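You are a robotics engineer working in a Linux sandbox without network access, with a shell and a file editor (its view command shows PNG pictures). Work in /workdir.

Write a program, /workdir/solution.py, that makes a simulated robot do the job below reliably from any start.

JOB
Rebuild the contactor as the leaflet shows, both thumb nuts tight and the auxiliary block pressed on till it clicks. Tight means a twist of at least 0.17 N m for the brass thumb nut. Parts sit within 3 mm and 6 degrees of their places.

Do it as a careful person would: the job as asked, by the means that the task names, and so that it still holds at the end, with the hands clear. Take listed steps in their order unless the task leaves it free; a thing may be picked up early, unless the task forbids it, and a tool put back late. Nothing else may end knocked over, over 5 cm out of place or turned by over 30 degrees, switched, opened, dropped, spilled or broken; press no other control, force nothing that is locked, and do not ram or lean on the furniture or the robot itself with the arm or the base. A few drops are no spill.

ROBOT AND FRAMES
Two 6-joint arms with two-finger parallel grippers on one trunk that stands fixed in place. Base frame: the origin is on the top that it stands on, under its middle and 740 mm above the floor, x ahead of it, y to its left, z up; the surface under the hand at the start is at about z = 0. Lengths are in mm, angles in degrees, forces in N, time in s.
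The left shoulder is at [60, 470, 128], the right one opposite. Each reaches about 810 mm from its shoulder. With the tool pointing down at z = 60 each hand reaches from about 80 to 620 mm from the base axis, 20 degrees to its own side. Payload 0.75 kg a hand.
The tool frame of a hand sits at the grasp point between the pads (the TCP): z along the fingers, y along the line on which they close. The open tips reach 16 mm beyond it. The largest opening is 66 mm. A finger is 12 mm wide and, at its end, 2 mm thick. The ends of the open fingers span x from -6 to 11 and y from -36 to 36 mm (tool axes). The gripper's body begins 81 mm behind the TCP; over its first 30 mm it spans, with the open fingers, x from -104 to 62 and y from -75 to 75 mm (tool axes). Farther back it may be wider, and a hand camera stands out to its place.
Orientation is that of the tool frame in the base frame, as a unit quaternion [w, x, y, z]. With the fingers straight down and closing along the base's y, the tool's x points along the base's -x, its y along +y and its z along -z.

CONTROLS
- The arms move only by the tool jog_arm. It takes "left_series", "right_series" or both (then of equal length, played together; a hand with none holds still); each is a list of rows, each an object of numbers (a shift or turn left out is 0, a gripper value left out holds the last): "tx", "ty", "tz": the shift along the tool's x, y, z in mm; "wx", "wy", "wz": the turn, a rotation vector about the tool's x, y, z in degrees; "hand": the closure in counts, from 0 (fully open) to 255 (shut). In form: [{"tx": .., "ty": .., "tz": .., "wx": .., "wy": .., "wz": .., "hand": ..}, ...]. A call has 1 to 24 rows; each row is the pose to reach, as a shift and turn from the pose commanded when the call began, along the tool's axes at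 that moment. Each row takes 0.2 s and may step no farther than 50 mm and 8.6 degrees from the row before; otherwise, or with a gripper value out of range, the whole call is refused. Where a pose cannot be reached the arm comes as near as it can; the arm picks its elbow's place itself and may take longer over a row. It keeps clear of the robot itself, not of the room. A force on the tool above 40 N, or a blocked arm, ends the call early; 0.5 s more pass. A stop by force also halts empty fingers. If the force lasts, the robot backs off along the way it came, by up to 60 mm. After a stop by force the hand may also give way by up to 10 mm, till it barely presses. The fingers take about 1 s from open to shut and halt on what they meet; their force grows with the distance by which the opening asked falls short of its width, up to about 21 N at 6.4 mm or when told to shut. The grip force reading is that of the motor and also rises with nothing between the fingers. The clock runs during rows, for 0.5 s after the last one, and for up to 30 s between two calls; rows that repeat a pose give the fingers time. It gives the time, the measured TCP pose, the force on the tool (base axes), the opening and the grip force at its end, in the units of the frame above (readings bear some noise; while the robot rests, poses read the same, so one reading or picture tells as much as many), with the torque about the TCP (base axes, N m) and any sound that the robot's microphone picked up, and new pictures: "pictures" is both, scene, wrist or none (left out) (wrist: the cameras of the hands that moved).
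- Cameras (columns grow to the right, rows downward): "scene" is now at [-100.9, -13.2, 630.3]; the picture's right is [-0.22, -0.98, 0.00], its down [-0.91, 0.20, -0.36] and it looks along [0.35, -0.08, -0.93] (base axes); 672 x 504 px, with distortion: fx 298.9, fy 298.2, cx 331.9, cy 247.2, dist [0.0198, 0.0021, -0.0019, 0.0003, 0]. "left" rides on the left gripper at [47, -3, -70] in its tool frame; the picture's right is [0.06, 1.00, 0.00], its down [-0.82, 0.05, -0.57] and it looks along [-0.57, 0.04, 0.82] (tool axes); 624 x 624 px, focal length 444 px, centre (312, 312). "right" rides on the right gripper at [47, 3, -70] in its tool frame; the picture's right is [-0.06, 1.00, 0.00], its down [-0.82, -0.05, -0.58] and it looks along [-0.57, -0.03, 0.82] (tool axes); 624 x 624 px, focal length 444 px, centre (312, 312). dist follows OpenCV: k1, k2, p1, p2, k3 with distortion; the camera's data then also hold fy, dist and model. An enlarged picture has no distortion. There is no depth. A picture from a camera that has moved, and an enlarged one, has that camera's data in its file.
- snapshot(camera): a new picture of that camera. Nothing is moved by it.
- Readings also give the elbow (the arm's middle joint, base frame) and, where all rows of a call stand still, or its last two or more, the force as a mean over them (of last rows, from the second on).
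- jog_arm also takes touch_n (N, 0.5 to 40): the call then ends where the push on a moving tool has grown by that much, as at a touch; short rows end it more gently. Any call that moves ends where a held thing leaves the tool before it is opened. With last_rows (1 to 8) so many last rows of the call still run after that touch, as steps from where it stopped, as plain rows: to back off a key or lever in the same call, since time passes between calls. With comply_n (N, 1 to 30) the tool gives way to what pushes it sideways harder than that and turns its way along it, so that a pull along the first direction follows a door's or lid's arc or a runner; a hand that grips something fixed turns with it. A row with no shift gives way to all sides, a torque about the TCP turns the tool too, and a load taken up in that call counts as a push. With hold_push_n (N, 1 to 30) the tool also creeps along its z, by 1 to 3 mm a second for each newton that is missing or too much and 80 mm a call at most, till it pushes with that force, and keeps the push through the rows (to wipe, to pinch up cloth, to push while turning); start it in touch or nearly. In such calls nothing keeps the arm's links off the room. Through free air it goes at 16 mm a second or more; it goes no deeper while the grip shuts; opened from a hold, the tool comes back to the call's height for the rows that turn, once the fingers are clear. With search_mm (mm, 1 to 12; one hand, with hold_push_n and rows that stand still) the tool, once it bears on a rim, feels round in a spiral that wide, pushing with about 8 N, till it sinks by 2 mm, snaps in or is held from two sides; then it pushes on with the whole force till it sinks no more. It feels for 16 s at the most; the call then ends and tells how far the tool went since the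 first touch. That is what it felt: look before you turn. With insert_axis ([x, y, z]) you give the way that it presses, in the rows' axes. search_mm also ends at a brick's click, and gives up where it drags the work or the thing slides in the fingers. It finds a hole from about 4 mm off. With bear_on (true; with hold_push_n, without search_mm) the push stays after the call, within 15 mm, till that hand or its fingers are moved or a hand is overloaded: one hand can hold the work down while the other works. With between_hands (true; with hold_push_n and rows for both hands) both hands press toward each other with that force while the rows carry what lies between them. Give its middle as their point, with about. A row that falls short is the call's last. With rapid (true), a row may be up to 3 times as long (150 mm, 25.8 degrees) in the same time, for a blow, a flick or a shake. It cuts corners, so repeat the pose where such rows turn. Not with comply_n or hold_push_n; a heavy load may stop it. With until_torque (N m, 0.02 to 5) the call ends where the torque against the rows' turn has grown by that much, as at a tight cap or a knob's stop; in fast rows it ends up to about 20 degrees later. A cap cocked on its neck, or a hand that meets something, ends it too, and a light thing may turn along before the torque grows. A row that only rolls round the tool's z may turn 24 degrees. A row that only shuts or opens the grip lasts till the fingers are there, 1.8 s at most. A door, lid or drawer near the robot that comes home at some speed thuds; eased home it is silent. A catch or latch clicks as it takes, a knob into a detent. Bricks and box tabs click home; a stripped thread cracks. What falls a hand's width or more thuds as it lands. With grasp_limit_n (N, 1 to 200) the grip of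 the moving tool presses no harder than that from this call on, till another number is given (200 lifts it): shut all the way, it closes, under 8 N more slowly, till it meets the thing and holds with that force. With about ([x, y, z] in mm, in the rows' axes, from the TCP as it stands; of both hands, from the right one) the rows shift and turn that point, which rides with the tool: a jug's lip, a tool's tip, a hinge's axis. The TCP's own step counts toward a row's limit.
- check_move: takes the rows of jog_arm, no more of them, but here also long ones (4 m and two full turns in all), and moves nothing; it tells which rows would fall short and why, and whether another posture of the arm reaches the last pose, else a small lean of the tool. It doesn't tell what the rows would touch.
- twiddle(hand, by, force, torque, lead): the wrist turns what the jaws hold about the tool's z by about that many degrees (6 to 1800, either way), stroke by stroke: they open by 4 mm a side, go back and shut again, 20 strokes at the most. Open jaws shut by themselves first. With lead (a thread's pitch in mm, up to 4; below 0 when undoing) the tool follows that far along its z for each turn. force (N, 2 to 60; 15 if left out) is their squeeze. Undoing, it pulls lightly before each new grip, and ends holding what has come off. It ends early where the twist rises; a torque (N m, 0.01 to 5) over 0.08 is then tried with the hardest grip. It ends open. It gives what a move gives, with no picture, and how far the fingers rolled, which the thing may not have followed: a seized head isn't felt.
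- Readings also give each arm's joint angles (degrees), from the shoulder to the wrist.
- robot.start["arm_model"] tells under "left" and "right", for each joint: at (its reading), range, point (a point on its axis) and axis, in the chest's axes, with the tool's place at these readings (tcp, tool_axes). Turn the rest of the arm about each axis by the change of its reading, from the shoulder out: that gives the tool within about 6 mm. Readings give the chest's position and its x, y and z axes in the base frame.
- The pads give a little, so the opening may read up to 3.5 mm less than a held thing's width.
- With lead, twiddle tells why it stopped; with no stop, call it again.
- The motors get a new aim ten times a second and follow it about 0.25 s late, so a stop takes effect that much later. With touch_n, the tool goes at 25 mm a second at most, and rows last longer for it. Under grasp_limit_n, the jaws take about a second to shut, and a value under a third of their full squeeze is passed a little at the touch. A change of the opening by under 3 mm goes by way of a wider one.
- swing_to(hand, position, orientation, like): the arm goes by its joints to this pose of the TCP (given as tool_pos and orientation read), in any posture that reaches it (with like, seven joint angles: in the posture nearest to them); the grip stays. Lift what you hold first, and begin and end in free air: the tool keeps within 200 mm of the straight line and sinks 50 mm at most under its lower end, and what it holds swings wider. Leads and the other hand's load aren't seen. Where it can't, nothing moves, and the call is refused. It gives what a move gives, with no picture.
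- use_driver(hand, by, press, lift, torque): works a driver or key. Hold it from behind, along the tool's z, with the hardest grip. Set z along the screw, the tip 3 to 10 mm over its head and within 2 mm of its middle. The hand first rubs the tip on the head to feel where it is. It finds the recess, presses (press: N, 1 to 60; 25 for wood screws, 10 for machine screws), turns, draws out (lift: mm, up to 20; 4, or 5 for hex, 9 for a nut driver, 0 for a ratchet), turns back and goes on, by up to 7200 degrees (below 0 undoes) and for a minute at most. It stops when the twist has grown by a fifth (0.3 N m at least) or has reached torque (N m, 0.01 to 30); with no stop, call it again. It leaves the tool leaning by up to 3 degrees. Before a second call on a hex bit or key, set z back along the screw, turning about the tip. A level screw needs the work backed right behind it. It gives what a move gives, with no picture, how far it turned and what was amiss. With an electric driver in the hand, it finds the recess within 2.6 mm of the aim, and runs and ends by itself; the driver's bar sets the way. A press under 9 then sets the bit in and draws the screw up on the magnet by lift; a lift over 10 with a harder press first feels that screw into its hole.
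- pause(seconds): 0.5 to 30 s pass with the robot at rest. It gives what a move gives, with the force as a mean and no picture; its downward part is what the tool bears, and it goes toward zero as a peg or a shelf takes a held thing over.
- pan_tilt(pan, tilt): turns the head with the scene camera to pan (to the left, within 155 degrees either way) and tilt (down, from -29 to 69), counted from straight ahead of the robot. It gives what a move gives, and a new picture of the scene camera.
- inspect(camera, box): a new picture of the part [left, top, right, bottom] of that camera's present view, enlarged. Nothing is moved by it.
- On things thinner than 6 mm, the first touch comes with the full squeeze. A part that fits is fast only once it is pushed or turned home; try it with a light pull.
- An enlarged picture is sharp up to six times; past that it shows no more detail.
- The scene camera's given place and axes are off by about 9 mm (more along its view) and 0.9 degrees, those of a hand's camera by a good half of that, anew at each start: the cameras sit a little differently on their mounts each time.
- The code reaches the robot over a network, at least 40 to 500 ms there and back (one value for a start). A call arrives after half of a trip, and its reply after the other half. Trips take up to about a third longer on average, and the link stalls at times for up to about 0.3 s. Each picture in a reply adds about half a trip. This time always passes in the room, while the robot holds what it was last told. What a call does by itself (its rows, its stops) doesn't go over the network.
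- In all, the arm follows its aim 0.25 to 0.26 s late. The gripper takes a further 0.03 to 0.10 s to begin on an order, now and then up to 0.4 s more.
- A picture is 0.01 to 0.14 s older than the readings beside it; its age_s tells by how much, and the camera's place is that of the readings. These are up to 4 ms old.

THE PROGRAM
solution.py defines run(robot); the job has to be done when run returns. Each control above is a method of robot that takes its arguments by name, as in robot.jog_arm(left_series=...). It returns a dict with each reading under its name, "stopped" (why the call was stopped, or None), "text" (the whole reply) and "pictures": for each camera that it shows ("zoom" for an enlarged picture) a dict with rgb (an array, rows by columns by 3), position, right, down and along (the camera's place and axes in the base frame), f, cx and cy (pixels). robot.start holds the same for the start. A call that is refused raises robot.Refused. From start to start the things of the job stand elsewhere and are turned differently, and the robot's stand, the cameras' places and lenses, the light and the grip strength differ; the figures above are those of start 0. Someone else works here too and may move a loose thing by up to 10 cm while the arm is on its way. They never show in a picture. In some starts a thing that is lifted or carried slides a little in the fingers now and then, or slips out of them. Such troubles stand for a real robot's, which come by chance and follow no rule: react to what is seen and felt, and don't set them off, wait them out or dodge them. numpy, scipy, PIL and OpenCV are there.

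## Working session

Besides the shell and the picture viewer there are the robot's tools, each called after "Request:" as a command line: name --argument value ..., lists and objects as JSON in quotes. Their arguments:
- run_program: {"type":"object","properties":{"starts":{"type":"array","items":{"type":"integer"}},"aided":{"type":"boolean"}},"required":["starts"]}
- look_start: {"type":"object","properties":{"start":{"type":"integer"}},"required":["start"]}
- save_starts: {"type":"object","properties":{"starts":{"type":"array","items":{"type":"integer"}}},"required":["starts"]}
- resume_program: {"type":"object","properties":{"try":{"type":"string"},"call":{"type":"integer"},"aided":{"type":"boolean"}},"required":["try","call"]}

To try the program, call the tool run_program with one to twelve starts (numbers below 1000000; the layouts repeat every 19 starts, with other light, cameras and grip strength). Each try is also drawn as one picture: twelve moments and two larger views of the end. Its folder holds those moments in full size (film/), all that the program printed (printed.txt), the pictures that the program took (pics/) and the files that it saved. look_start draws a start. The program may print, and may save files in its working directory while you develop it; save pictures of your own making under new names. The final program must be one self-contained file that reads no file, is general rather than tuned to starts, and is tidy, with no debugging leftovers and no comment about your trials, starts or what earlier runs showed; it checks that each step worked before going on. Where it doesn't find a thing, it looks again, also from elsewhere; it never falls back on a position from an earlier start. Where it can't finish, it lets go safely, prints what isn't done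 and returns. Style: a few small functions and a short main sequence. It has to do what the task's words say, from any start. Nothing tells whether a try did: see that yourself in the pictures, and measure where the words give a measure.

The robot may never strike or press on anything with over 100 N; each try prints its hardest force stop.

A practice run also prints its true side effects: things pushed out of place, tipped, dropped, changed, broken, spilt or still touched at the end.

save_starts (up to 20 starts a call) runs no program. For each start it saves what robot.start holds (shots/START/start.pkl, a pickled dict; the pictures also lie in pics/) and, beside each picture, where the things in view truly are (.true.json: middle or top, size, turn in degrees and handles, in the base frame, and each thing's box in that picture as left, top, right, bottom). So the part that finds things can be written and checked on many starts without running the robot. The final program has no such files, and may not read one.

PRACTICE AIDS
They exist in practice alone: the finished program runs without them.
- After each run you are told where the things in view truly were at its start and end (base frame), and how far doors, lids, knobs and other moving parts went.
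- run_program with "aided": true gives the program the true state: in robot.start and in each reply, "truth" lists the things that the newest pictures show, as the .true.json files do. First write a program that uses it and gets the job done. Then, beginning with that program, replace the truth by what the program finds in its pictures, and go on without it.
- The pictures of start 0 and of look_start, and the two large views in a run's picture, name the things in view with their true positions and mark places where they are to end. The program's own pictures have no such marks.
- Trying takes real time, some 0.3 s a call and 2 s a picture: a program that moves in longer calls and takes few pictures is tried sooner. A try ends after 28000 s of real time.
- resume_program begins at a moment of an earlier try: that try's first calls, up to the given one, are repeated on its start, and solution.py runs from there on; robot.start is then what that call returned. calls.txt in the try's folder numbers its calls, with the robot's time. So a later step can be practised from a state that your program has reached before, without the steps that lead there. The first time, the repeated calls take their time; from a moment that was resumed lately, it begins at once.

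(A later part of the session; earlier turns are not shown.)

```bash
cd /workdir; cat dev/p3_vision.py dev/p5_scene.py
```

```text
# ---------------------------------------------------------------- fitting shapes to pictures


class View:
    """A picture. Its bodies are pairs of a shape and its pose in the camera's frame."""

    def __init__(self, picture):
        self.rgb = np.asarray(picture["rgb"])
        self.f = float(picture["f"])
        self.centre = np.array([picture["cx"], picture["cy"]]) - 0.5
        self.lens = np.vstack([np.c_[self.f * np.eye(2), self.centre], (0, 0, 1)])
        self.size = np.array(self.rgb.shape[1::-1])
        self.lab = cv2.GaussianBlur(lab(self.rgb), (0, 0), 0.7)
        self.slope_maps, self.hidden = {}, []
        self.told = np.eye(4)
        u, _, vt = np.linalg.svd(np.c_[picture["right"], picture["down"], picture["along"]])
        self.told[:3, :3], self.told[:3, 3] = u @ vt, picture["position"]

    def pixels(self, points):
        return self.centre + self.f * points[..., :2] / np.maximum(points[..., 2:], 1)

    def rays(self, pixels):
        return np.c_[(pixels - self.centre) / self.f, np.ones(len(pixels))]

    def inside(self, pixels, margin=3):
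        return ((pixels > margin) & (pixels < self.size - 1 - margin)).all(-1)

    def cast(self, pixels, bodies):
        """Depth, paint and face normal of what the bodies show at these pixels."""
        rays = self.rays(pixels)
        depth, paint, normal = np.full(len(rays), 1e6), np.zeros(len(rays), int), np.zeros((len(rays), 3))
        for shape, T in bodies:
            corners = carry(T, shape.corners)
            spots, firsts = self.pixels(corners), [span[0] for span in shape.spans]
            lows, highs = np.minimum.reduceat(spots, firsts), np.maximum.reduceat(spots, firsts)
            near = np.flatnonzero(((pixels >= lows.min(0)) & (pixels <= highs.max(0))).all(1))
            if not len(near) or corners[:, 2].max() < 1:
                continue
            normals = shape.planes[:, :3] @ T[:3, :3].T
            offsets = shape.planes[:, 3] + normals @ T[:3, 3]
            x, y = pixels[near].T
            for (_, a, b), low, high in zip(shape.spans, lows, highs):
                k = near[(x >= low[0]) & (x <= high[0]) & (y >= low[1]) & (y <= high[1])]
                if len(k):
                    slope = rays[k] @ normals[a:b].T + 1e-12
                    t = offsets[a:b] / slope
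                    entry = np.where(slope < 0, t, -1e9)
                    t_in, face = entry.max(1), a + entry.argmax(1)
                    hit = (t_in <= np.where(slope > 0, t, 1e9).min(1)) & (t_in > 1) & (t_in < depth[k] + 1e-3)
                    k, face = k[hit], face[hit]
                    depth[k], paint[k], normal[k] = t_in[hit], shape.paints[face], normals[face]
        return depth, paint, normal

    def colours(self, pixels):
        flat = pixels.reshape(len(pixels), -1, 2).astype(np.float32)
        out = cv2.remap(self.lab, flat, None, cv2.INTER_LINEAR, borderMode=cv2.BORDER_REPLICATE)
        return out.reshape(pixels.shape[:-1] + (3,))

    def slopes(self, shrink, pad):
        """Colour slopes (3 along x, 3 along y) of the shrunk picture, levelled to a length under 1."""
        if shrink not in self.slope_maps:
            small = cv2.GaussianBlur(self.lab, (0, 0), 0.6 * shrink)[::shrink, ::shrink]
            g = np.dstack([cv2.Sobel(small, cv2.CV_32F, 1 - k, k, scale=0.25) for k in (0, 1)])
            self.slope_maps[shrink] = g / np.sqrt((g * g).sum(-1, keepdims=True) + 60)
        return np.pad(self.slope_maps[shrink], ((pad, pad), (pad, pad), (0, 0)))


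class Outline:
    """Points on the edges of some bodies that should show in a view, and the colour step at each.

    The bodies are given in a frame of their own, which lies at T in the camera's frame."""

    def __init__(self, view, bodies, T, others=(), step=5.0):
        found = [self.edge_points(view, shape, at, T, step) for shape, at in bodies]
        self.points, self.tangents = (np.vstack([part[k] for part in found]) for k in (0, 1))
        self.source = np.vstack([np.c_[np.full(len(part[2]), k), part[2]] for k, part in enumerate(found)])
        spots, across, points = self.project(view, T)
        probes = np.vstack([spots, spots - 1.5 * across, spots + 1.5 * across])
        depth, paint, normal = view.cast(probes, [(s, T @ at) for s, at in bodies] + list(others))
        depth, paint, normal = depth.reshape(3, -1), paint.reshape(3, -1), normal.reshape(3, -1, 3)
        z = points[:, 2]
        change = PAINT_LAB[paint[2]] - PAINT_LAB[paint[1]]
        crease = (normal[1] * normal[2]).sum(1) < 0.7
        keep = (depth[0] > z - 0.4) & (depth[1:].min(0) > z * 0.97) & ((paint[1] != paint[2]) | crease)
        keep &= ~np.isin(paint[1:], DARK).all(0) & (paint != PAINT_NO["veil"]).all(0)
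        signed = (paint[1:].min(0) > 0) & (norm(change) > 22)
        self.change = (unit(change) * signed[:, None])[keep]
        self.weight = np.where(paint[1] == paint[2], 0.5, 1.0)[keep]
        self.points, self.tangents, self.source = self.points[keep], self.tangents[keep], self.source[keep]

    @staticmethod
    def edge_points(view, shape, at, T, step):
        eye = inv(T @ at)[:3, 3]
        facing = (shape.planes[:, :3] @ eye > shape.planes[:, 3])[shape.edges[:, 2:]].sum(1)
        edges = shape.edges[(facing == 1) | ((facing == 2) & shape.sharp)]
        a, b = (carry(at, shape.corners[edges[:, k]]) for k in (0, 1))
        ends = carry(T, a), carry(T, b)
        length = np.minimum(norm(view.pixels(ends[0]) - view.pixels(ends[1])), 1500) + 1e-6
        length[(ends[0][:, 2] < 5) | (ends[1][:, 2] < 5)] = 1e-6
        total = np.cumsum(length)
        along = np.arange(step / 2, total[-1], step)
        k = np.searchsorted(total, along)
        t = 1 - (total[k] - along) / length[k]
        points = a[k] + t[:, None] * (b - a)[k]
        keep = view.inside(view.pixels(carry(T, points)))
        return points[keep], unit(b - a)[k][keep], np.c_[edges[k, :2], t][keep]

    def project(self, view, T):
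        points = carry(T, self.points)
        spots = view.pixels(points)
        along = unit(view.pixels(carry(T, self.points + 0.1 * self.tangents)) - spots)
        return spots, along[:, ::-1] * (1, -1), points

    def strength(self, steps):
        """How well colour steps (points, samples, 3) agree with the steps expected."""
        size = norm(steps)
        ahead = np.maximum((steps * self.change[:, None]).sum(-1), 0)
        return np.where(self.change.any(1)[:, None], np.maximum(ahead, 0.25 * size), size)

    def match(self, view, T, reach):
        """The place of the best edge across each point, within reach pixels, and its weight."""
        spots, across, _ = self.project(view, T)
        offsets = np.arange(-reach - 1.5, reach + 1.6, 0.5)
        line = spots[:, None] + offsets[:, None] * across[:, None]
        side = (across[:, ::-1] * (1, -1))[:, None]
        profile = sum(view.colours(line + k * side) for k in (-1.5, 0, 1.5)) / 3
        score = self.strength(profile[:, 4:] - profile[:, :-4])
        left, mid, right, offsets = score[:, :-2], score[:, 1:-1], score[:, 2:], offsets[3:-3]
        merit = np.where((mid >= left) & (mid > right), np.sqrt(mid), 0) * np.exp(-0.7 * (offsets / reach) ** 2)
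        rows, best = np.arange(len(spots)), merit.argmax(1)
        l, m, r = left[rows, best], mid[rows, best], right[rows, best]
        offset = offsets[best] + np.clip(0.25 * (r - l) / np.maximum(2 * m - l - r, 1e-6), -0.25, 0.25)
        weight = np.clip((m - 2) / 8, 0, 1) * (merit[rows, best] > 0) * view.inside(spots) * self.weight
        return spots + offset[:, None] * across, across, weight

    def slide(self, view, T, reach, shrink, count=2):
        """The best few shifts of the whole outline in the picture, as (score, shift)."""
        spots, across, _ = self.project(view, T)
        k = np.flatnonzero(view.inside(spots))
        k = k[::len(k) // 300 + 1]
        if len(k) < 8:
            return []
        pad = int(reach / shrink) + 1
        cells = np.lib.stride_tricks.sliding_window_view(view.slopes(shrink, pad + 1), (2 * pad + 1,) * 2, (0, 1))
        x, y = np.round(spots[k] / shrink).astype(int).T + 1
        cells, across = cells[y, x].reshape(len(k), 2, 3, -1), across[k].astype(np.float32)
        steps = cells[:, 0] * across[:, :1, None] + cells[:, 1] * across[:, 1:, None]
        power = (steps * steps).sum(1)
        ahead = np.maximum(np.einsum("nc,ncs->ns", self.change[k].astype(np.float32), steps), 0)
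        agree = np.where(self.change[k].any(1)[:, None], 1.3 * ahead * np.sqrt(power), power - 0.25)
        score = (self.weight[k] @ agree / self.weight[k].sum()).reshape(2 * pad + 1, -1)
        y, x = np.nonzero(score >= cv2.dilate(score, np.ones((5, 5))))
        return [(score[y[i], x[i]], (np.array([x[i], y[i]]) - pad) * shrink) for i in np.argsort(-score[y, x])[:count]]

    def quality(self, view, T):
        """The share of the outline that lies on an edge in the picture."""
        if len(self.points) < 8:
            return 0.0
        found, _, weight = self.match(view, T, 2.5)
        miss = norm(found - self.project(view, T)[0])
        return float((weight * np.exp(-(miss / 1.2) ** 2)).sum() / self.weight.sum())


def spread(sigma):
    return np.diag(np.square(sigma)).astype(float) if np.ndim(sigma) == 1 else sigma


def image_motion(view, T, points, across):
    """How far the points move across the picture for each mm and degree that their frame moves."""
    seen = carry(T, points)
    pull = np.c_[across, -(across * seen[:, :2]).sum(1) / seen[:, 2]] * view.f / seen[:, 2:] @ T[:3, :3]
    return np.c_[pull, np.radians(np.cross(points, pull))]


def refine(view, outline, T, prior, sigma, reaches):
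    """Pulls an outline onto the picture's edges. sigma tells, along the outline's own axes, how far
    it may be from the prior pose. Gives the pose and its covariance."""
    hessian = stiffness = inv(spread(sigma))
    for reach in reaches if len(outline.points) >= 8 else ():
        found, across, weight = outline.match(view, T, reach)
        for _ in range(3):
            miss = ((found - view.pixels(carry(T, outline.points))) * across).sum(1)
            jac = image_motion(view, T, outline.points, across)
            w = 0.5 * weight / (1 + (miss / (0.3 * reach)) ** 2) ** 2 / (0.25 * reach) ** 2
            hessian = jac.T @ (jac * w[:, None]) + stiffness
            move = np.linalg.solve(hessian, jac.T @ (w * miss) - stiffness @ six(inv(prior) @ T))
            T = T @ pose(move[:3], move[3:])
    return T, inv(hessian)


def locate(view, bodies, prior, sigma, others=(), starts=None, keep=3):
    """Finds the bodies near a prior pose in the camera's frame: (pose, covariance, quality)."""
    sigma, trials, outline = spread(sigma), [], None
    for T in [prior] if starts is None else starts:
        outline = Outline(view, bodies, T, others)
        if len(outline.points) < 8:
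            continue
        middle = np.tile(outline.points.mean(0), (2, 1))
        jac = image_motion(view, T, middle, np.eye(2))
        blur = jac @ sigma @ jac.T + np.eye(2)
        reach = min(2.5 * np.sqrt(blur.diagonal().max()) + 3, 90)
        shrink = int(np.clip(round(reach / 14), 1, 4))
        for score, shift in outline.slide(view, T, reach, shrink):
            goal, moved = view.pixels(carry(T, middle[0])) + shift, T
            for _ in range(2):
                move = sigma @ jac.T @ np.linalg.solve(blur, goal - view.pixels(carry(moved, middle[0])))
                moved = moved @ pose(move[:3], move[3:])
            trials.append((score, moved, T, shrink))
    best, merit = (prior, sigma, 0.0), 0
    for _, T, start, shrink in sorted(trials, key=lambda trial: -trial[0])[:keep] + [(0, prior, prior, 1)]:
        T, _ = refine(view, Outline(view, bodies, T, others), T, start, sigma, (2 + 2.5 * shrink, 2 + 1.5 * shrink, 3.5))
        outline = Outline(view, bodies, T, others, 3.5)
        T, cov = refine(view, outline, T, start, sigma, (3.5, 2.5, 2))
        quality, moved = outline.quality(view, T), six(inv(start) @ T)
        unlikely = 0.004 * min(moved @ np.linalg.solve(sigma, moved), 15)
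        if quality - unlikely > merit:
            best, merit = (T, cov, quality), quality - unlikely
    return best


def track(view, bodies, prior, sigma, others, jumps, starts=None):
    """Like locate, but it also tries some jumps, along the bodies' own axes, and takes those that fit clearly better."""
    best = locate(view, bodies, prior, sigma, others, starts)
    for _ in range(3 if jumps else 0):
        trial = locate(view, bodies, prior, sigma, others, [best[0] @ jump for jump in jumps], keep=8)
        if trial[2] < best[2] + 0.07:
            break
        best = trial
    return best


# ---------------------------------------------------------------- searching the table

MAST = Shape([disc(100, (0, 40), "grey", sides=48), box((200, 80), (40, 41), "veil", (-110, 0), traced=False),
              disc(300, (-1, 0), "mat", traced=False)])
PANS = (0, 20, -20)
TABLE = [(x, y, 5) for x in (-10, 130, 270) for y in range(-350, 351, 140)]


def overview(robot, pan):
    """The table as seen straight down from the head, pieced together from enlarged pictures.
    The foot of the head's mast, at the origin, shows where the camera truly is."""
    robot.pan_tilt(pan=pan, tilt=68)
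    tiles = [View(robot.inspect(camera="scene", box=[left, top, left + 184, top + 138])["pictures"]["zoom"])
             for top in (128, 262) for left in (64, 244, 424)]
    eye = pose(tiles[0].told[:3, 3], (0, 0, -90)) @ DOWN
    picture = dict(rgb=np.zeros((680, 1360, 3), np.uint8), f=900, cx=680, cy=660,
                   position=eye[:3, 3], right=eye[:3, 0], down=eye[:3, 1], along=eye[:3, 2])
    lens = View(picture).lens
    for tile in tiles:
        warp = lens @ eye[:3, :3].T @ tile.told[:3, :3] @ inv(tile.lens)
        cv2.warpPerspective(cv2.GaussianBlur(tile.rgb, (0, 0), 0.5), warp, (1360, 680), picture["rgb"],
                            cv2.INTER_LINEAR, cv2.BORDER_TRANSPARENT)
    view = View(picture)
    starts = [inv(raised(eye, z)) for z in (-24, -12, 0, 12, 24)]
    T, _, quality = locate(view, [(MAST, np.eye(4))], inv(eye), [12, 12, 12, 0.01, 0.01, 0.01], starts=starts)
    view.eye = inv(T) if quality > 0.5 else eye
    return view


def tint_match(view, bodies, others):
    """1 where the picture has the mean tint of the bodies' paints, less the more it differs,
    and 0 where other bodies stand in front of them or in their place."""
    spots = view.pixels(np.vstack([carry(T, shape.corners) for shape, T in bodies]))
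    grid = np.stack(np.meshgrid(*np.linspace(spots.min(0), spots.max(0), 30).T), -1).reshape(-1, 2)
    depth, paint, _ = view.cast(grid, bodies)
    if np.mean((view.cast(grid, others)[0] < depth + 3)[paint > 0]) > 0.4:
        return 0
    colours = view.colours(grid)
    weights = (paint > 0) * np.where((colours[:, 0] > 96) & (norm(colours[:, 1:]) < 15), 0.05, 1)  # glare has no tint
    seen, due = (weights @ tints[:, 1:] / weights.sum() for tints in (colours, PAINT_LAB[paint]))
    return min(1, ((20 + 0.3 * norm(due)) / norm(seen - due)) ** 2)


def distinct(hits, count):
    """The best few of some (score, pose), without those that lie near a better one."""
    kept = []
    for hit in sorted(hits, key=lambda hit: -hit[0]):
        if len(kept) < count and all(apart(hit[1], other[1]) > 15 for other in kept):
            kept.append(hit)
    return kept


def search(view, bodies, places, turns, others=()):
    """Where some bodies show that stand on the level around these places: (score, pose), best first."""
    size, seen, hits, found = norm(bodies[0][0].high - bodies[0][0].low), inv(view.eye), [], []
    for T in [pose(place, (0, 0, turn)) for place in places for turn in turns]:
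        spot, eye = (seen @ T)[:3, 3], view.eye[:3, 3]
        outline = Outline(view, bodies, seen @ T, view.hidden, step=view.f / spot[2] * (2 + size / 18))
        for score, shift in outline.slide(view, seen @ T, 104, 3 + (size > 60)):
            ray = view.eye[:3, :3] @ view.rays(view.pixels(spot[None]) + shift)[0]
            hits.append((score, pose(eye + ray * (T[2, 3] - eye[2]) / ray[2], (0, 0, yaw_of(T)))))
    twins = [view.eye @ T for shape, T in others if shape.solids is bodies[0][0].solids]
    for _, T in distinct([hit for hit in hits if all(apart(hit[1], twin) > 15 for twin in twins)], 6):
        starts = [seen @ T @ pose(turn=(0, 0, turn)) for turn in (0, -6, 6, -12, 12, 84, 90, 96)[:len(turns)]]
        T, _, quality = locate(view, bodies, seen @ T, [6, 6, 6, 0.7, 0.7, 5], [*view.hidden, *others], starts)
        if quality > 0.3:
            tint = tint_match(view, [(shape, T @ at) for shape, at in bodies], others)
            found.append((quality * tint, level(view.eye @ T)))
    return distinct(found, 6)
```

```bash
cd /workdir; cat dev/p4_arm.py dev/p7_run.py dev/hooks.py
```

```text
# ---------------------------------------------------------------- an arm and its camera

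FULL_OPENING, FINGER_TIP = 66, 16
CLEAR = 128  # a height above the contactor's studs
EASY_REACH, LONGEST_REACH = 555, 597  # from the shoulder to the wrist
NEAR_FOOT, SURE_REACH = 200, 540  # from the shoulder to the fingers, on the level
DRAG = np.array([0.28, 0.6, 0.3, 0.12, 0.1, 0.25])  # how far each joint trails its command, in degrees
FLEX = [1.2, 1.2, 1.2, 0.3, 0.3, 0.3]  # the part of the tool's error that changes with the posture
HAND_BODY = [(-104, 0, -81), (-60, 0, -81), (62, 0, -70), (0, -75, -81), (0, 75, -81)]  # its outermost points
ROW_KEYS = ("tx", "ty", "tz", "wx", "wy", "wz")


class Trouble(Exception):
    pass


def closure(opening):
    return float(np.clip(255 * (1 - opening / FULL_OPENING), 0, 255))


class Arm:
    """One arm. Its poses are true ones: the readings, set right by what its camera has seen."""

    def __init__(self, robot, side):
        self.robot, self.side, self.sign = robot, side, 1 if side == "left" else -1
        model = robot.start["arm_model"][side]
        self.joints = [k for k, (low, high) in enumerate(model["range"]) if high > low]
        self.zero = np.array(model["at"])[self.joints]
        self.axes = unit(np.array(model["axis"]))[self.joints]
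        self.points = np.array(model["point"])[self.joints] + robot.start["chest position"]
        self.tool = pose(np.add(model["tcp"], robot.start["chest position"]))
        self.tool[:3, :3] = Rotation.from_matrix(np.transpose(model["tool_axes"])).as_matrix()
        self.errors = np.zeros(15)  # of the six joints' readings, of the shoulder's place, and the flex
        self.doubt = spread([1, 0.8, 0.8, 3, 3, 4, 3, 3, 2] + FLEX)
        self.slack = np.zeros(6)  # how far the commanded joint angles lie from the measured ones
        self.shut, self.held, self.load = False, None, None  # the part in the fingers and its pose on the tool
        self.home = pose((190, 260 * self.sign, 200), (0, 0, 90 * self.sign)) @ DOWN  # it hides nothing from the head
        self.read(robot.start)
        self.looked_from, self.roll_sign = self.q, np.sign(self.chain(self.q)[1][5, 5])
        self.mount = self.find_mount(View(robot.start["pictures"][side]))

    def chain(self, q):
        """The tool's pose at these joint angles, and its motion along its own axes for a degree of each."""
        T, motions = np.eye(4), []
        turns = Rotation.from_rotvec(self.axes * (q - self.zero)[:, None], degrees=True).as_matrix()
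        for axis, point, R in zip(self.axes, self.points, turns):
            motions.append((T[:3, :3] @ axis, carry(T, point)))
            T = T @ np.block([[R, (point - R @ point)[:, None]], [np.zeros(3), 1]])
        T = T @ self.tool
        axes, points = np.transpose(motions, (1, 0, 2))
        return T, np.hstack([np.radians(np.cross(axes, T[:3, 3] - points)) @ T[:3, :3], axes @ T[:3, :3]]).T

    def solve(self, T, q):
        for _ in range(30):
            now, jac = self.chain(q)
            step = np.linalg.solve(jac, six(inv(now) @ T))
            q = q + step / max(1, abs(step).max() / 20)
            if abs(step).max() < 1e-3:
                break
        return q

    def pose_at(self, q):
        joints, place, *flex = np.split(self.errors, (6, 9, 12))
        return shifted(self.chain(q + joints)[0], place) @ pose(*flex)

    def angles_for(self, T, q):
        joints, place, *flex = np.split(self.errors, (6, 9, 12))
        return self.solve(shifted(T @ inv(pose(*flex)), -place), q + joints) - joints

    @property
    def pose(self):
        return self.pose_at(self.q)

    def read(self, reply):
        w, x, y, z = reply[self.side + "_orientation"]
        told = pose(reply[self.side + "_tool_pos"], Rotation.from_quat([x, y, z, w]).as_rotvec(degrees=True))
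        self.q = self.solve(told, np.array(reply[self.side + "_joint angles"])[self.joints])
        self.opening, self.force = reply[self.side + "_width"], np.array(reply[self.side + "_contact_force"])
        self.twist = told[:3, 2] @ reply[self.side + "_moment"]
        return reply

    def find_mount(self, view):
        """The camera's true pose on the tool, from where it sees the fingers."""
        told = inv(view.told) @ self.pose
        starts = [shifted(told, (0, 0, z)) for z in (-8, -4, 0, 4, 8)]
        fingers = [(finger_shape(self.opening, "finger"), np.eye(4))]
        return inv(locate(view, fingers, told, [4, 4, 4, 0.5, 0.5, 0.5], starts=starts)[0])

    def jog(self, rows, **options):
        try:
            reply = self.read(self.robot.jog_arm(**{self.side + "_series": rows}, **options))
        except self.robot.Refused as refusal:
            raise Trouble(f"a move was refused ({refusal})") from None
        reply["stopped"] = reply["stopped"] or "out of reach" in reply["text"]
        self.shut = rows[0].get("hand", 255 * self.shut) == 255
        if reply["stopped"]:
            self.slack = np.zeros(6)
        if self.held:
            part = self.held
            part.pose = self.pose @ self.load
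            part.clicked |= "click" in reply["text"] or "snap" in reply["text"]
            if self.opening < self.held_width - 3:
                self.held, self.slack = None, np.zeros(6)
                raise Trouble(f"the {part.kind} left the fingers")
        return reply

    def rows_for(self, path):
        start = self.chain(self.q + self.slack)[0]
        return [dict(zip(ROW_KEYS, six(inv(start) @ self.chain(q)[0]).tolist())) for q in path]

    def follow(self, path, slack):
        """Runs through joint angles, with the commands leading them by slack. False if it was stopped."""
        if self.jog(self.rows_for([q + slack for q in path]))["stopped"]:
            return False
        self.slack = path[-1] + slack - self.q
        return True

    def outward(self, T):
        return unit((T[:3, 3] - self.points[0]) * (1, 1, 0))

    def reach(self, T):
        """The level distance from the shoulder to a pose."""
        return norm(T[:2, 3] - self.points[0, :2])

    def off_foot(self, T, margin=8):
        """The pose itself or, if the hand may not come so near to the arm's own foot, the next one farther out."""
        for gap in range(0, 40, 2) if self.reach(T) < NEAR_FOOT else ():
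            trial = shifted(T, (gap - margin) * self.outward(T))
            rows = self.rows_for([self.angles_for(raised(trial, z), self.nearest_roll(T)) for z in (30, 15, 0)])
            if "body" not in self.robot.check_move(**{self.side + "_series": rows})["text"]:
                return shifted(T, gap * self.outward(T))
        return T

    def to_wrist(self, T):
        """From the shoulder to the wrist, with the tool at this pose."""
        return carry(T @ inv(self.tool), self.points[4]) - self.points[1]

    def move(self, goal, speed=150):
        """Goes straight to a pose through free air, at about this many mm a second."""
        stretch = norm(self.to_wrist(goal))
        if not 100 < stretch < LONGEST_REACH + 30:
            raise Trouble(f"the {self.side} arm can't reach so far")
        goal = shifted(goal, 1.1 * min(LONGEST_REACH - stretch, 0) * self.outward(goal))
        start, first, last = self.pose, self.q, self.angles_for(goal, self.nearest_roll(goal))
        count = int(np.ceil(1.4 * max(norm(goal[:3, 3] - start[:3, 3]) / (0.2 * speed), abs(last - first).max() / 6.5,
                                      norm(six(inv(start) @ goal)[3:]) / 6.5, 0.5)))
        path = []
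        for t in np.arange(1, count + 1) / count:
            t -= 0.05 * np.sin(2 * np.pi * t)
            q = first + t * (last - first)
            T = self.pose_at(q)
            T[:3, 3] = start[:3, 3] + t * (goal[:3, 3] - start[:3, 3])
            path.append(self.angles_for(T, q))
        for k in range(0, count, 24):
            part, before = path[k:k + 24], self.q
            ending = part[-1] - (part[-4] if len(part) > 6 else before)
            slack = np.where(abs(ending) > 0.3, np.sign(ending) * DRAG, np.clip(self.slack, -2 * DRAG, 2 * DRAG))
            if not self.follow(part, slack):
                raise Trouble(f"the {self.side} arm met something")
            self.slack = np.where(abs(self.q - before) > 2, slack, self.slack)

    def is_home(self):
        return norm(self.pose[:3, 3] - self.home[:3, 3]) < 25

    def go_home(self):
        if not self.is_home():
            self.rise(CLEAR + 25)
            self.move(self.home)

    def rise(self, height, speed=100):
        """Goes straight up till the TCP is at this height."""
        if height > self.pose[2, 3] + 2:
            self.move(raised(self.pose, height - self.pose[2, 3]), speed)

    def draw_up(self, height):
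        """Lifts the tool slowly and straight, as out of a socket."""
        path = [self.angles_for(raised(self.pose, z), self.q) for z in np.arange(1, height + 0.5)]
        lifting = (abs(path[-1] - self.q) > 0.01 * height) * (0, 1, 1, 0, 1, 0)
        if not self.follow(path, np.where(lifting, np.sign(path[-1] - self.q) * DRAG, self.slack)):
            raise Trouble(f"the {self.side} hand is caught")

    def sink(self, goal, push=5, within=99.0, play=0.0, patience=1):
        """Lowers the tool to a pose in small steps and steers at each, except for the first mm of play.
        It waits where it is farther aside than a funnel that ends within so many mm of the pose.
        False if something holds it up against a push of so many N for as many steps as it has patience."""
        if norm(self.to_wrist(goal)) > LONGEST_REACH:
            raise Trouble(f"the {self.side} arm can't reach so far")
        down = np.sign(self.angles_for(raised(self.pose, -1), self.q) - self.q) * (0, 1, 1, 0, 0, 0)
        slack = np.where(down * self.slack < abs(down) * DRAG, down * DRAG, self.slack)
        lag, stalls, waits, height = -3, 0, 0, None
        while True:
            *aside, above = self.pose[:3, 3] - goal[:3, 3]
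            touching, wait = self.force[2] > push, norm(aside) > within + 0.2 * max(above, 0) and waits < 10
            if above < 0.6 and not wait:
                return True
            stalls += height is not None and (touching or lag > 10)
            if stalls >= patience:
                return False
            step = 0 if wait or touching else np.clip(above / 3.5, 1.5, 8)
            height = height if wait and height is not None else max(above, 0)
            target = shifted(goal, (*np.multiply(aside, min(1, play / norm(aside))), height))
            aim = self.angles_for(target, self.q)
            lower = self.angles_for(raised(target, -step), aim) - aim
            if not self.follow([self.q + (0 if touching else 0.6) * (aim - self.q) + lower], slack):
                return False
            sunk = above - (self.pose[2, 3] - goal[2, 3])
            lag = 0 if sunk > max(0.7 * step, 1) else lag + step - sunk
            slack, waits, height = self.slack, waits + wait, height if wait else max(above - sunk, 0)
            note("  sink", inv(goal) @ self.pose, lag, self.force, wait)

    def relax(self):
        self.follow([self.q], np.zeros(6))

    def nearest_roll(self, goal):
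        """The present joint angles, with the arm and the wrist turned toward a pose."""
        q, shoulder = self.q.copy(), self.points[0]
        for joint, angle in ((0, lambda T: yaw_to(shoulder, T[:3, 3])), (5, yaw_of)):
            now, jac = self.chain(q)
            q[joint] = wrap(q[joint] + wrap(angle(goal) - angle(now)) * np.sign(now[2, :3] @ jac[3:, joint]))
        return q

    def settle(self, goal, within=2.0):
        """Goes to a pose and corrects till the tool rests within so many mm of it."""
        for _ in range(5):
            self.move(goal, 120)
            miss = self.pose[:3, 3] - goal[:3, 3]
            if norm(miss[:2]) < within and abs(miss[2]) < 3:
                break

    def roll(self, angle, step, opening, **options):
        """Sets the fingers, then turns the wrist alone by so many degrees a row. Gives why it stopped short."""
        count, aim = int(abs(angle) / step) + 1, self.q + self.slack
        rows = [dict(wz=angle * min(k / count, 1), hand=closure(opening)) for k in range(count + 2)]
        stopped = self.jog(rows, **options)["stopped"]
        if not stopped:
            self.slack = aim + (0, 0, 0, 0, 0, angle * self.roll_sign) - self.q
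        return str(stopped or "")

    def wring(self, angle, step, opening, **options):
        """A stroke of the wrist with shut fingers, and back with open ones. True if a torque stopped it."""
        start = self.q[5]
        stopped = self.roll(angle, step, 0, **options)
        note("wrung", abs(self.q[5] - start), self.twist, self.opening, self.force)
        self.roll((start - self.q[5]) * self.roll_sign, 22, opening)
        return "torque" in stopped

    def grip(self, opening):
        self.held = None
        self.jog([dict(hand=closure(opening))] * 2)

    def look(self):
        """A picture, with the camera's pose (eye), the doubt about that, and what the hand itself hides."""
        view = View(self.jog([dict(tx=0)], pictures="wrist")["pictures"][self.side])
        kept = np.r_[np.ones(9), np.full(6, np.exp(-(2 + norm(self.q - self.looked_from)) / 60))]
        self.errors, self.looked_from = self.errors * kept, self.q
        self.doubt = self.doubt * np.outer(kept, kept) + spread([0] * 9 + FLEX) * (1 - kept ** 2)
        view.hidden = [(finger_shape(self.opening - 1), inv(self.mount))]
        self.stamp(view)
        return view

    def stamp(self, view):
        jac = self.sensitivity()
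        view.eye, view.doubt = self.pose @ self.mount, jac @ self.doubt @ jac.T

    def sensitivity(self):
        """How the camera moves, along its own axes, with each of the errors."""
        T, jac = self.chain(self.q + self.errors[:6])
        return adjoint(inv(self.mount)) @ np.hstack([jac, np.vstack([T[:3, :3].T, np.zeros((3, 3))]), np.eye(6)])

    def learn(self, view, eye, doubt):
        """Takes in the camera's pose as a picture showed it, and the doubt that is left about it."""
        gain = self.doubt @ self.sensitivity().T @ inv(view.doubt)
        for _ in range(4):
            self.errors += gain @ six(inv(self.pose @ self.mount) @ eye)
        self.doubt -= gain @ (view.doubt - doubt) @ gain.T
        self.stamp(view)


def run(robot):
    job, to_do = Job(robot), list(STEPS)
    try:
        job.survey()
        for arm in job.arms:
            job.insist(job.get_bearings, arm)
        for kind, along in STEPS:
            note("=====", kind, along, "%.0f" % _time.process_time())
            job.insist(job.fit, next(part for part in job.loose if part.kind == kind), along)
            to_do.pop(0)
        print("The contactor is rebuilt.")
    except Trouble as trouble:
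        print(f"Given up, as {trouble}. Not fitted: {', '.join(kind for kind, _ in to_do)}.")
    try:
        job.back_off()
    except Trouble as trouble:
        print(f"The hands are not parked, as {trouble}.")

# ======================= development hooks
import pickle as _pk, os as _os, time as _time, sys as _sys
np.set_printoptions(suppress=True,linewidth=200,precision=2)
_N=[0]; _LOG=[]; _PIC=[0]
def note(label,*a):
    print('%4d'%_N[0],label,*[six(x) if getattr(x,'shape',None)==(4,4) else (round(x,2) if isinstance(x,float) else x) for x in a])
class _Spy:
    def __init__(s,r): s._r=r; s.start=r.start; s.Refused=r.Refused
    def __getattr__(s,n):
        f=getattr(s._r,n)
        def g(**kw):
            r=f(**kw); _N[0]+=1
            _LOG.append((n,kw,{k:v for k,v in r.items() if k not in('pictures','truth')}))
            if r.get('stopped'): note('STOPPED',n,r['stopped'])
            for l in r['text'].split('\n'):
                if not any(l.startswith(w) for w in ('taken','time','left_','right_','chest','head pan','left joints','right joints','stops so','stopped')) and n not in('inspect','pan_tilt'): note('TEXT',l[:400])
            return r
        return g
_locate=locate
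_KIND={id(s):k for k,s in SHAPES.items()}
def locate(view,bodies,prior,sigma,others=(),starts=None,keep=3):
    t0=_time.process_time()
    T,cov,q=_locate(view,bodies,prior,sigma,others,starts,keep)
    name=_KIND.get(id(bodies[0][0]),'fingers')
    if _SAVE:
        _os.makedirs('fits',exist_ok=True); _PIC[0]+=1
        if not hasattr(view,'_im'): view._im=cv2.resize((255*(view.rgb/255.)**.75).astype(np.uint8),None,fx=1.5,fy=1.5,interpolation=cv2.INTER_CUBIC); view._k=0; view._n=_N[0]
        ol=Outline(view,bodies,T,others,4)
        if len(ol.points):
            for p in (ol.project(view,T)[0]+.5)*1.5-.5: cv2.circle(view._im,(int(p[0]*16),int(p[1]*16)),12,[(0,255,255),(255,0,255),(255,255,0)][view._k%3],-1,cv2.LINE_AA,4)
        cv2.putText(view._im,'%d %s %.2f'%(view._n,name,q),(5,20+22*view._k),0,.7,(255,255,0),2); view._k+=1
        cv2.imwrite('fits/%04d%s.jpg'%(view._n,'' if _N[0] else '_%d'%_PIC[0]),view._im[...,::-1])
        _pk.dump(dict(n=view._n,name=name,bodies=[(_KIND.get(id(s)),a) for s,a in bodies],prior=prior,sigma=sigma,others=[(_KIND.get(id(s)) or s.corners,a) for s,a in others],starts=starts,T=T,q=q),open('fits/%04d_%d.pkl'%(view._n,view._k),'wb'))
    note('   fit',name,q,inv(prior)@T,'sd',np.sqrt(cov.diagonal()),'%.1fs'%(_time.process_time()-t0))
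    return T,cov,q
_SAVE=True
def _truth_parts(truth):
    out=[]
    for t in truth:
        for key,kind in (('base','base'),('core','core'),('coil','coil'),('armature','armature'),('deck','deck'),('hood','hood'),('bridge','bridge'),('nut','nut'),('auxiliary','block')):
            if key in t['name']: out.append(Part(kind,pose(t['centre'][:2]+[t['foot_top_z'][0]],(0,0,t['yaw']))))
    return out
class _P(_pk.Pickler):
    def persistent_id(s,o):
        if isinstance(o,_Spy): return 'robot'
        if isinstance(o,Shape) and id(o) in _KIND: return 'shape '+_KIND[id(o)]
        if isinstance(o,type) and o.__name__ in ('Job','Arm','Head','Part','View','Shape'): return 'class '+o.__name__
def _checkpoint(job,label):
    job._n=_N[0]; _P(open('cp_%04d.pkl'%_N[0],'wb')).dump(job); note('CHECKPOINT',label)
def _restore(robot,path):
    class U(_pk.Unpickler):
        def persistent_load(s,k): return robot if k=='robot' else SHAPES[k[6:]] if k[0]=='s' else globals()[k[6:]]
    job=U(open(path,'rb')).load(); _N[0]=job._n
    return job
def _compare(job,arm,seat):
    view=job.head.zoom(seat[:3,3],250); part=arm.held; part.pose=arm.pose@arm.load
    T,_,q=find(view,[job.base]+job.fitted,[1,1,.1,.02,.02,.5],[part]); view.eye=job.base.pose@inv(T); view.doubt*=.01
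    T,_,q=find(view,[part],[1,1,.2,.2,.2,.5],[job.base]+job.fitted)
    note('COMPARE arm',inv(seat)@part.pose,'head',inv(seat)@view.eye@T)
def _tr(robot,label,*keys):
    r=robot.snapshot(camera='scene')
    note(label,'TRUE',' | '.join('%s %d %d foot %d tilt %d yaw %d'%(t['name'].split()[-1],*t['centre'][:2],t['foot_top_z'][0],t['tilt'],t['yaw']) for t in r.get('truth',[]) if any(k in t['name'] for k in keys)))
def _keep(job,view,part,T):
    r=job.robot.snapshot(camera='scene'); tr=[t for t in r.get('truth',[]) if part.kind in t['name']]
    note('EXAMINE',part.kind,T,[(t['centre'],t['yaw'],t['tilt']) for t in tr])
    _pk.dump(dict(rgb=view.rgb,f=view.f,centre=view.centre,eye=view.eye,doubt=view.doubt,hidden=[(s.solids,a) for s,a in view.hidden],kind=part.kind,T=T,truth=tr,others=[(p.kind,p.pose,p.lie) for p in job.all_but(part)],over=(job.overview.rgb,job.overview.eye)),open('ex_%04d.pkl'%_N[0],'wb'))
```

```bash
cd /workdir; sed -n 1,290p dev/p6_job.py
```

```text
# ---------------------------------------------------------------- the job

# How a part is held: the fingertips' height over its foot (below 0: till they touch the board),
# its width between the pads, and the hand's turn against it.
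GRIPS = dict(base=(0, 0, 0), core=(17, 13.9, 90), coil=(8, 48, 0), armature=(20, 12.9, 0), deck=(-1.5, 55.6, 0),
             bridge=(-1.5, 33.9, 0), hood=(5, 43, 0), nut=(7.5, 23, 0), block=(10, 41.4, 0))
# Where it is put: the part that guides it, the height of its foot, how far it slides on, the push in N,
# how far over its seat it may be let go, and the tilt that it may have there.
SEATS = dict(core=("base", 13, 6.5, 10, 4, 3.5), coil=("core", 25, 24, 10, 5, 3.5),
             armature=("base", 53, 16.5, 10, 5, 3.5), deck=("base", 70, 43, 10, 5, 2),
             bridge=("armature", 85.6, 8.7, 6, 5, 6), hood=("deck", 80, 33, 10, 2.6, 1.5),
             nut=("base", 107.3, 5.7, 5, 3.2, 6), block=("hood", 102.2, 5.5, 14, 0, 6))
# The leaflet's steps: each part and its place along the contactor.
STEPS = ([("core", 0), ("coil", 0), ("armature", 0), ("deck", 0)] + [("bridge", x) for x in POSTS] + [("hood", 0)]
         + [("nut", x) for x in STUDS] + [("block", 0)])
# The ways in which a fallen part may lie, as its turn and its tip.
UPRIGHT, ON_END, ON_FACE, UPSIDE_DOWN = (0, 0), (0, -90), (90, -90), (0, 180)
LIES = dict(core=[ON_FACE], armature=[ON_FACE], bridge=[ON_END], nut=[ON_END, UPSIDE_DOWN],
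            coil=[ON_END, ON_FACE, UPSIDE_DOWN], block=[ON_END, ON_FACE, UPSIDE_DOWN])
NECKS = dict(core=(26, 13.9), armature=(26, 8.9))  # the height and width at which a long part is held when fallen
SMALL = ("bridge", "nut", "block")
NUT_SEAT, NUT_PITCH, NUT_GAP, TIGHT, STROKE = 102.2, 0.8, 36, 0.18, 190
DEPTHS = [pose((0, 0, z)) for z in (-8, -4, 4, 8)]  # jumps for a fit whose height is in doubt
PERCHES = [pose((0, 0, z), (0, turn, 0)) for z in (0, 4, 8) for turn in (-5, 0, 5)]  # and for a part stuck over its seat
TRIES = [(0, 0), (0, 0), (0, 1), (0, -1), (1, 0), (-1, 0)]  # where beside its seat a part is aimed
LOOKOUTS = [(x, y, 5) for x in (60, 150, 240) for y in (-300, -150, 0, 150, 300) if np.hypot(x, y) > 130]


class Part:
    def __init__(self, kind, T, lie=UPRIGHT):
        self.kind, self.clicked, self.lost = kind, False, False
        self.lay(T, lie)

    def lay(self, T, lie):
        self.pose, self.lie, self.shape, self.aside = T, lie, SHAPES[self.kind], 0
        self.tips, self.width, self.turn = GRIPS[self.kind]
        self.round = self.kind == "nut" and lie != ON_END
        if lie != UPRIGHT:
            middle, self.shape = self.shape.middle[2], self.shape.tipped(*lie)
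            neck, self.width = NECKS.get(self.kind, (middle, 2 * self.shape.high[1]))
            self.tips, self.aside, self.turn = self.shape.middle[2] - 7, middle - neck, 0

    def hold(self, lean=0, flip=np.eye(4)):
        """The pose, in the part's frame, of a tool that holds it."""
        height = max(self.tips, -1.5 + 11 * abs(np.sin(np.radians(lean))))
        tips = pose((self.aside, 0, height), (0, 0, self.turn)) @ flip @ DOWN
        return tips @ pose(turn=(0, lean, 0)) @ pose((-2.5, 0, -FINGER_TIP))

    def flips(self):
        """The turns about its axis after which it is held or seated just as well."""
        return [pose(turn=(0, 0, turn)) for turn in range(0, 360, 10 if self.round else 180)]

    def guises(self):
        """Copies of the part in each way that it may lie, with the turns that make it look different."""
        for lie in [UPRIGHT] + LIES.get(self.kind, []):
            guise = Part(self.kind, self.pose, lie)
            yield guise, [0] if guise.round else range(0, 360 if lie[1] == -90 else 180, 12)


def strain(arm, part, T):
    """How ill a pose of the tool suits the arm: the elbow far back, the arm stretched, or the wrist rolled far."""
    wrist = arm.to_wrist(T)
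    roll = abs(wrap(yaw_of(T) - (180 if part.turn else yaw_to(T[:3, 3], arm.points[0]))))
    return (max(200 - norm(wrist[:2]), 0) + 2 * max(norm(wrist) - EASY_REACH, 0)
            + roll * (0.15 if part.round and roll < 130 else 2))


def within_reach(T):
    """Whether a hand can go over a place and keep clear of the head's mast and the leaflet."""
    return norm(T[:2, 3]) > 90 and T[0, 3] < 310


def group(parts):
    return [(part.shape, inv(parts[0].pose) @ part.pose) for part in parts]


def bodies_in(view, parts):
    return [(part.shape, inv(view.eye) @ part.pose) for part in parts]


def find(view, parts, sigma, others=(), jumps=()):
    """Fits parts that belong together. Gives the first one's pose in the camera's frame, its covariance
    and the quality of the fit."""
    prior = inv(view.eye) @ parts[0].pose
    over = adjoint(inv(prior))
    doubt = spread(sigma) + over @ view.doubt @ over.T
    turns = np.sqrt(doubt[5, 5]) * np.array([-1, 0, 1]) if doubt[5, 5] > 4 else [0]
    starts = [prior @ pose(turn=(0, 0, turn)) for turn in turns]
    others = view.hidden + bodies_in(view, [part for part in others if part not in parts])
    return track(view, group(parts), prior, doubt, others, jumps, starts)


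def sightings(view, part, places, others):
    """Where a part shows around these places, however it lies: (score, pose), best first."""
    return distinct([hit for guise, turns in part.guises() for hit in
                     search(view, group([guise]), places, turns, bodies_in(view, others))], 3)


def make_out(view, part, others):
    """Tells how a part lies that has been sighted: the lie that accounts for the most edges wins.
    False if none of them is convincing."""
    fits, bodies = [], bodies_in(view, others)
    for guise, turns in part.guises():
        for turn in range(0, max(turns) + 1, 90):
            guise.pose = part.pose @ pose(turn=(0, 0, turn))
            T, _, quality = find(view, [guise], [5, 5, 4, 6, 6, 5], others, DEPTHS)
            count = Outline(view, group([guise]), T, view.hidden + bodies).weight.sum()
            score = quality * tint_match(view, [(guise.shape, T)], view.hidden + bodies)
            fits.append((count * (quality - 0.4), score, view.eye @ T, guise.lie))
    note("lies", [(round(a), round(b, 2), d, round(tilt_of(c))) for a, b, c, d in sorted(fits, key=lambda fit: -fit[0])[:3]])
    _, score, T, lie = max(fits, key=lambda fit: fit[0])
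    if score < (0.45 if part.kind in SMALL else 0.52) or T[2, 3] < -4:
        return False
    part.lay(T if tilt_of(T) > 7 else level(T), lie)
    return True


class Job:
    def __init__(self, robot):
        self.robot = robot
        self.arms = [Arm(robot, side) for side in ("left", "right")]
        self.base, self.built, self.loose, self.overview = None, [], [], None

    def nearest_arm(self, *poses):
        return min(self.arms, key=lambda arm: max(map(arm.reach, poses)))

    def all_but(self, part):
        return [other for other in self.built + self.loose if other is not part]

    # Seeing

    def survey(self):
        """Finds the contactor's base and the loose parts from the head, with the arms out of the way."""
        for arm in self.arms:
            arm.move(shifted(arm.pose, (220 - arm.pose[0, 3], 0, max(240 - arm.pose[2, 3], 0))))
            arm.go_home()
        wanted = ["base"] + [kind for kind, _ in STEPS]
        for pan in PANS:
            view = self.overview = overview(self.robot, pan)
            for kind in dict.fromkeys(wanted):
                hits = search(view, [(SHAPES[kind], np.eye(4))], TABLE, [0] if kind == "nut" else range(0, 180, 12),
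                              bodies_in(view, self.loose))
                note("search", kind, [(round(float(score), 2), six(T)[[0, 1, 2, 5]]) for score, T in hits[:4]])
                for _, T in [hit for hit in hits if hit[0] > 0.48][:wanted.count(kind)]:
                    self.loose.append(Part(kind, T))
                    wanted.remove(kind)
            if not wanted:
                break
        if "base" in wanted:
            raise Trouble("the contactor's base was not found")
        self.base = next(part for part in self.loose if part.kind == "base")
        self.base.pose[2, 3] = 0
        if any(part.kind == "nut" and (inv(self.base.pose) @ part.pose)[0, 3] < 0 for part in self.loose):
            self.base.pose = self.base.pose @ pose(turn=(0, 0, 180))  # so that the far stud gets the first nut
        self.loose.remove(self.base)
        self.built.append(self.base)
        for arm in self.arms:
            arm.spots = [part.pose[:2, 3] for part in self.loose
                         if part.kind not in SMALL and self.nearest_arm(part.pose) is arm]
        for kind in wanted:
            self.loose.append(Part(kind, np.eye(4)))
            self.loose[-1].lost = True

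    def find_contactor(self):
        """Looks from the head whether the contactor has been moved."""
        self.overview = overview(self.robot, 0)
        for score, T in search(self.overview, group(self.built), TABLE, range(0, 180, 12))[:1]:
            note("search base", score, inv(self.base.pose) @ T)
            change = inv(self.base.pose) @ T
            change = pose((*change[:2, 3], 0), (0, 0, wrap(yaw_of(change), 180)))
            if score > 0.48 and norm(six(change)) > 6:
                self.move_contactor(change)

    def move_contactor(self, change):
        change = self.base.pose @ change @ inv(self.base.pose)
        for part in self.built:
            part.pose = change @ part.pose

    def see_contactor(self, arm, view, others=(), jumps=()):
        """Sets the arm's pose right by where its camera sees the contactor. What the arm's errors
        can't account for is put down to the base having slid."""
        T, cov, quality = find(view, self.built, [3, 3, 0.01, 0.01, 0.01, 1.8], others, jumps)
        if quality < 0.4:
            raise Trouble("the contactor is not where it was")
        prior = inv(view.eye) @ self.base.pose
        miss, over = six(inv(prior) @ T), adjoint(inv(prior))
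        doubt, slid = over @ view.doubt @ over.T + cov, spread([0.3, 0.3, 0, 0, 0, 0.15])
        note("chi", miss @ np.linalg.solve(doubt + slid, miss))
        if miss @ np.linalg.solve(doubt + slid, miss) > 25:
            slid *= 400
        slide = slid @ np.linalg.solve(doubt + slid, miss)
        self.move_contactor(pose(slide[:3], slide[3:]))
        arm.learn(view, self.base.pose @ inv(T), adjoint(T) @ cov @ adjoint(T).T)

    def see_held(self, arm, view):
        """Measures how the part lies in the fingers, between which it may slide and swing."""
        part, pads = arm.held, inv(arm.load) @ pose((0, 0, FINGER_TIP - 5))
        doubt = adjoint(pads) @ spread([1.5, 1, 2.5, 1.5, 3, 1.5]) @ adjoint(pads).T
        jumps = [pads @ pose((0, 0, z), (0, turn, 0)) @ inv(pads) for z in (-1.5, 1.5, 4) for turn in (-12, -6, -2, 2, 6, 12)]
        T, _, quality = track(view, group([part]), inv(arm.mount) @ arm.load, doubt, view.hidden, jumps)
        if quality > 0.25:
            arm.load = arm.mount @ T
        part.pose = arm.pose @ arm.load
        note("load", arm.opening, arm.load @ arm.hold)

    def see_part(self, view, part, sigma, jumps=()):
        T, _, quality = find(view, [part], sigma, self.built + self.loose, jumps)
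        if quality < 0.33:
            raise Trouble(f"the {part.kind} is not where it was")
        part.pose = view.eye @ T

    def get_bearings(self, arm):
        """Looks at the contactor from a few sides, which shows how far the arm's readings are off."""
        T = pose(self.base.pose[:3, 3], (0, 0, yaw_to(self.base.pose[:3, 3], arm.points[0])))
        for shift, turn in (((55, 0, 185), 0), ((30, 40, 165), 25), ((30, -40, 150), -25)):
            arm.move(T @ pose(shift, (0, 0, turn)) @ DOWN)
            self.see_contactor(arm, arm.look())
        arm.go_home()
        note("errors", arm.errors)

    # Picking and placing

    def seat_of(self, kind, along):
        """The pose in which a part is put down, in the base's frame."""
        guide, height, *_ = SEATS[kind]
        guide = inv(self.base.pose) @ next(part.pose for part in self.built if part.kind == guide)
        return level(guide) @ pose((along * np.sign(guide[0, 0]), 0, height - guide[2, 3]))

    def crowding(self, T):
        """How deep the hand would be in the room that the contactor, the head's mast and the leaflet take."""
        body = carry(T, HAND_BODY)
        near = carry(inv(self.base.pose), body)
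        return max(0, ((75, 48, CLEAR) - np.c_[abs(near[:, :2]), near[:, 2]]).min(1).max(),
                   45 - norm(body[:, :2]).min(), body[:, 0].max() - 345)

    def stud_in_way(self, T):
        """Whether the fingers would meet a stud as they shut on a nut that lies on the hood."""
        studs = carry(inv(T) @ self.base.pose, [(x, 0, 113) for x in STUDS])
        return ((abs(studs[:, 0] - 2.5) < 14) & (abs(abs(studs[:, 1]) - 15) < 10) & (studs[:, 2] < 25)).any()

    def best_hold(self, arm, part, seat=None):
        """The hold that suits the arm best, both at the part and over the seat that it is meant for."""
        target = part.pose if seat is None else self.base.pose @ seat
        targets = [raised(target, CLEAR - target[2, 3]) @ flip for flip in part.flips()[::4 if part.round else 1]]

        def cost(lean, flip):
            hold = part.hold(lean, flip)
            return (abs(lean) + strain(arm, part, part.pose @ hold) + 20 * self.crowding(part.pose @ hold)
                    + 300 * self.stud_in_way(part.pose @ hold) + min(strain(arm, part, T @ hold) for T in targets))

        leans = [0] if part.turn else range(-15, 21, 5)
        way = min([(lean, flip) for lean in leans for flip in part.flips()], key=lambda way: cost(*way))
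        note("lean", way[0])
        return part.hold(*way)

    def travel(self, arm, goal):
        """Goes to a pose: over the top of the contactor if that is near the way,
        and without turning the hand close to the arm's own foot."""
        first, last = (shifted(T, max(NEAR_FOOT - arm.reach(T), 0) * arm.outward(T)) for T in (arm.pose, goal))
        if norm(np.linspace(first[:2, 3], last[:2, 3], 20) - self.base.pose[:2, 3]).min() < 120:
            first = raised(first, max(CLEAR + 40 - first[2, 3], 0))
            last = raised(last, CLEAR + 40 - last[2, 3]) if last[2, 3] < CLEAR + 30 else last
        for T, end in ((first, arm.pose), (last, goal)):
            if norm(T[:3, 3] - end[:3, 3]) > 2:
                arm.move(T)
        arm.move(goal)

    def pick(self, arm, part, hold):
        self.travel(arm, arm.off_foot(raised(part.pose @ hold, 55)))
        self.see_part(arm.look(), part, [5, 5, 5, 0.2, 0.2, 2.5], DEPTHS)
        arm.settle(arm.off_foot(raised(part.pose @ hold, part.shape.high[2] - part.tips + 12)))
        self.see_part(arm.look(), part, [0.5, 0.5, 0.5, 0.2, 0.2, 1])
        arm.grip(part.width + 12)
        goal = arm.off_foot(part.pose @ hold, margin=3)
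        if not arm.sink(goal, within=3):
            arm.relax()
        note("grip", inv(arm.pose) @ part.pose @ hold, arm.force, apart(goal, part.pose @ hold))
        if arm.pose[2, 3] > goal[2, 3] + 5:
            raise Trouble(f"the fingers did not get down beside the {part.kind}")
        arm.grip(0)
        if apart(goal, part.pose @ hold) > 3:  # it is only nipped at its edge: draw it out and take it anew
            arm.move(shifted(arm.pose, 25 * arm.outward(goal) + (0, 0, 2)), 30)
            part.pose = shifted(part.pose, 25 * arm.outward(goal) * (arm.opening > part.width / 2))
            self.let_go(arm, 60)
            raise Trouble(f"the {part.kind} lay too near the arm's foot")
        if abs(arm.opening - part.width) > 2.5:
            raise Trouble(f"the {part.kind} is not between the fingers")
        arm.held, arm.hold, arm.held_width, arm.picked_at = part, hold, arm.opening, part.pose
```

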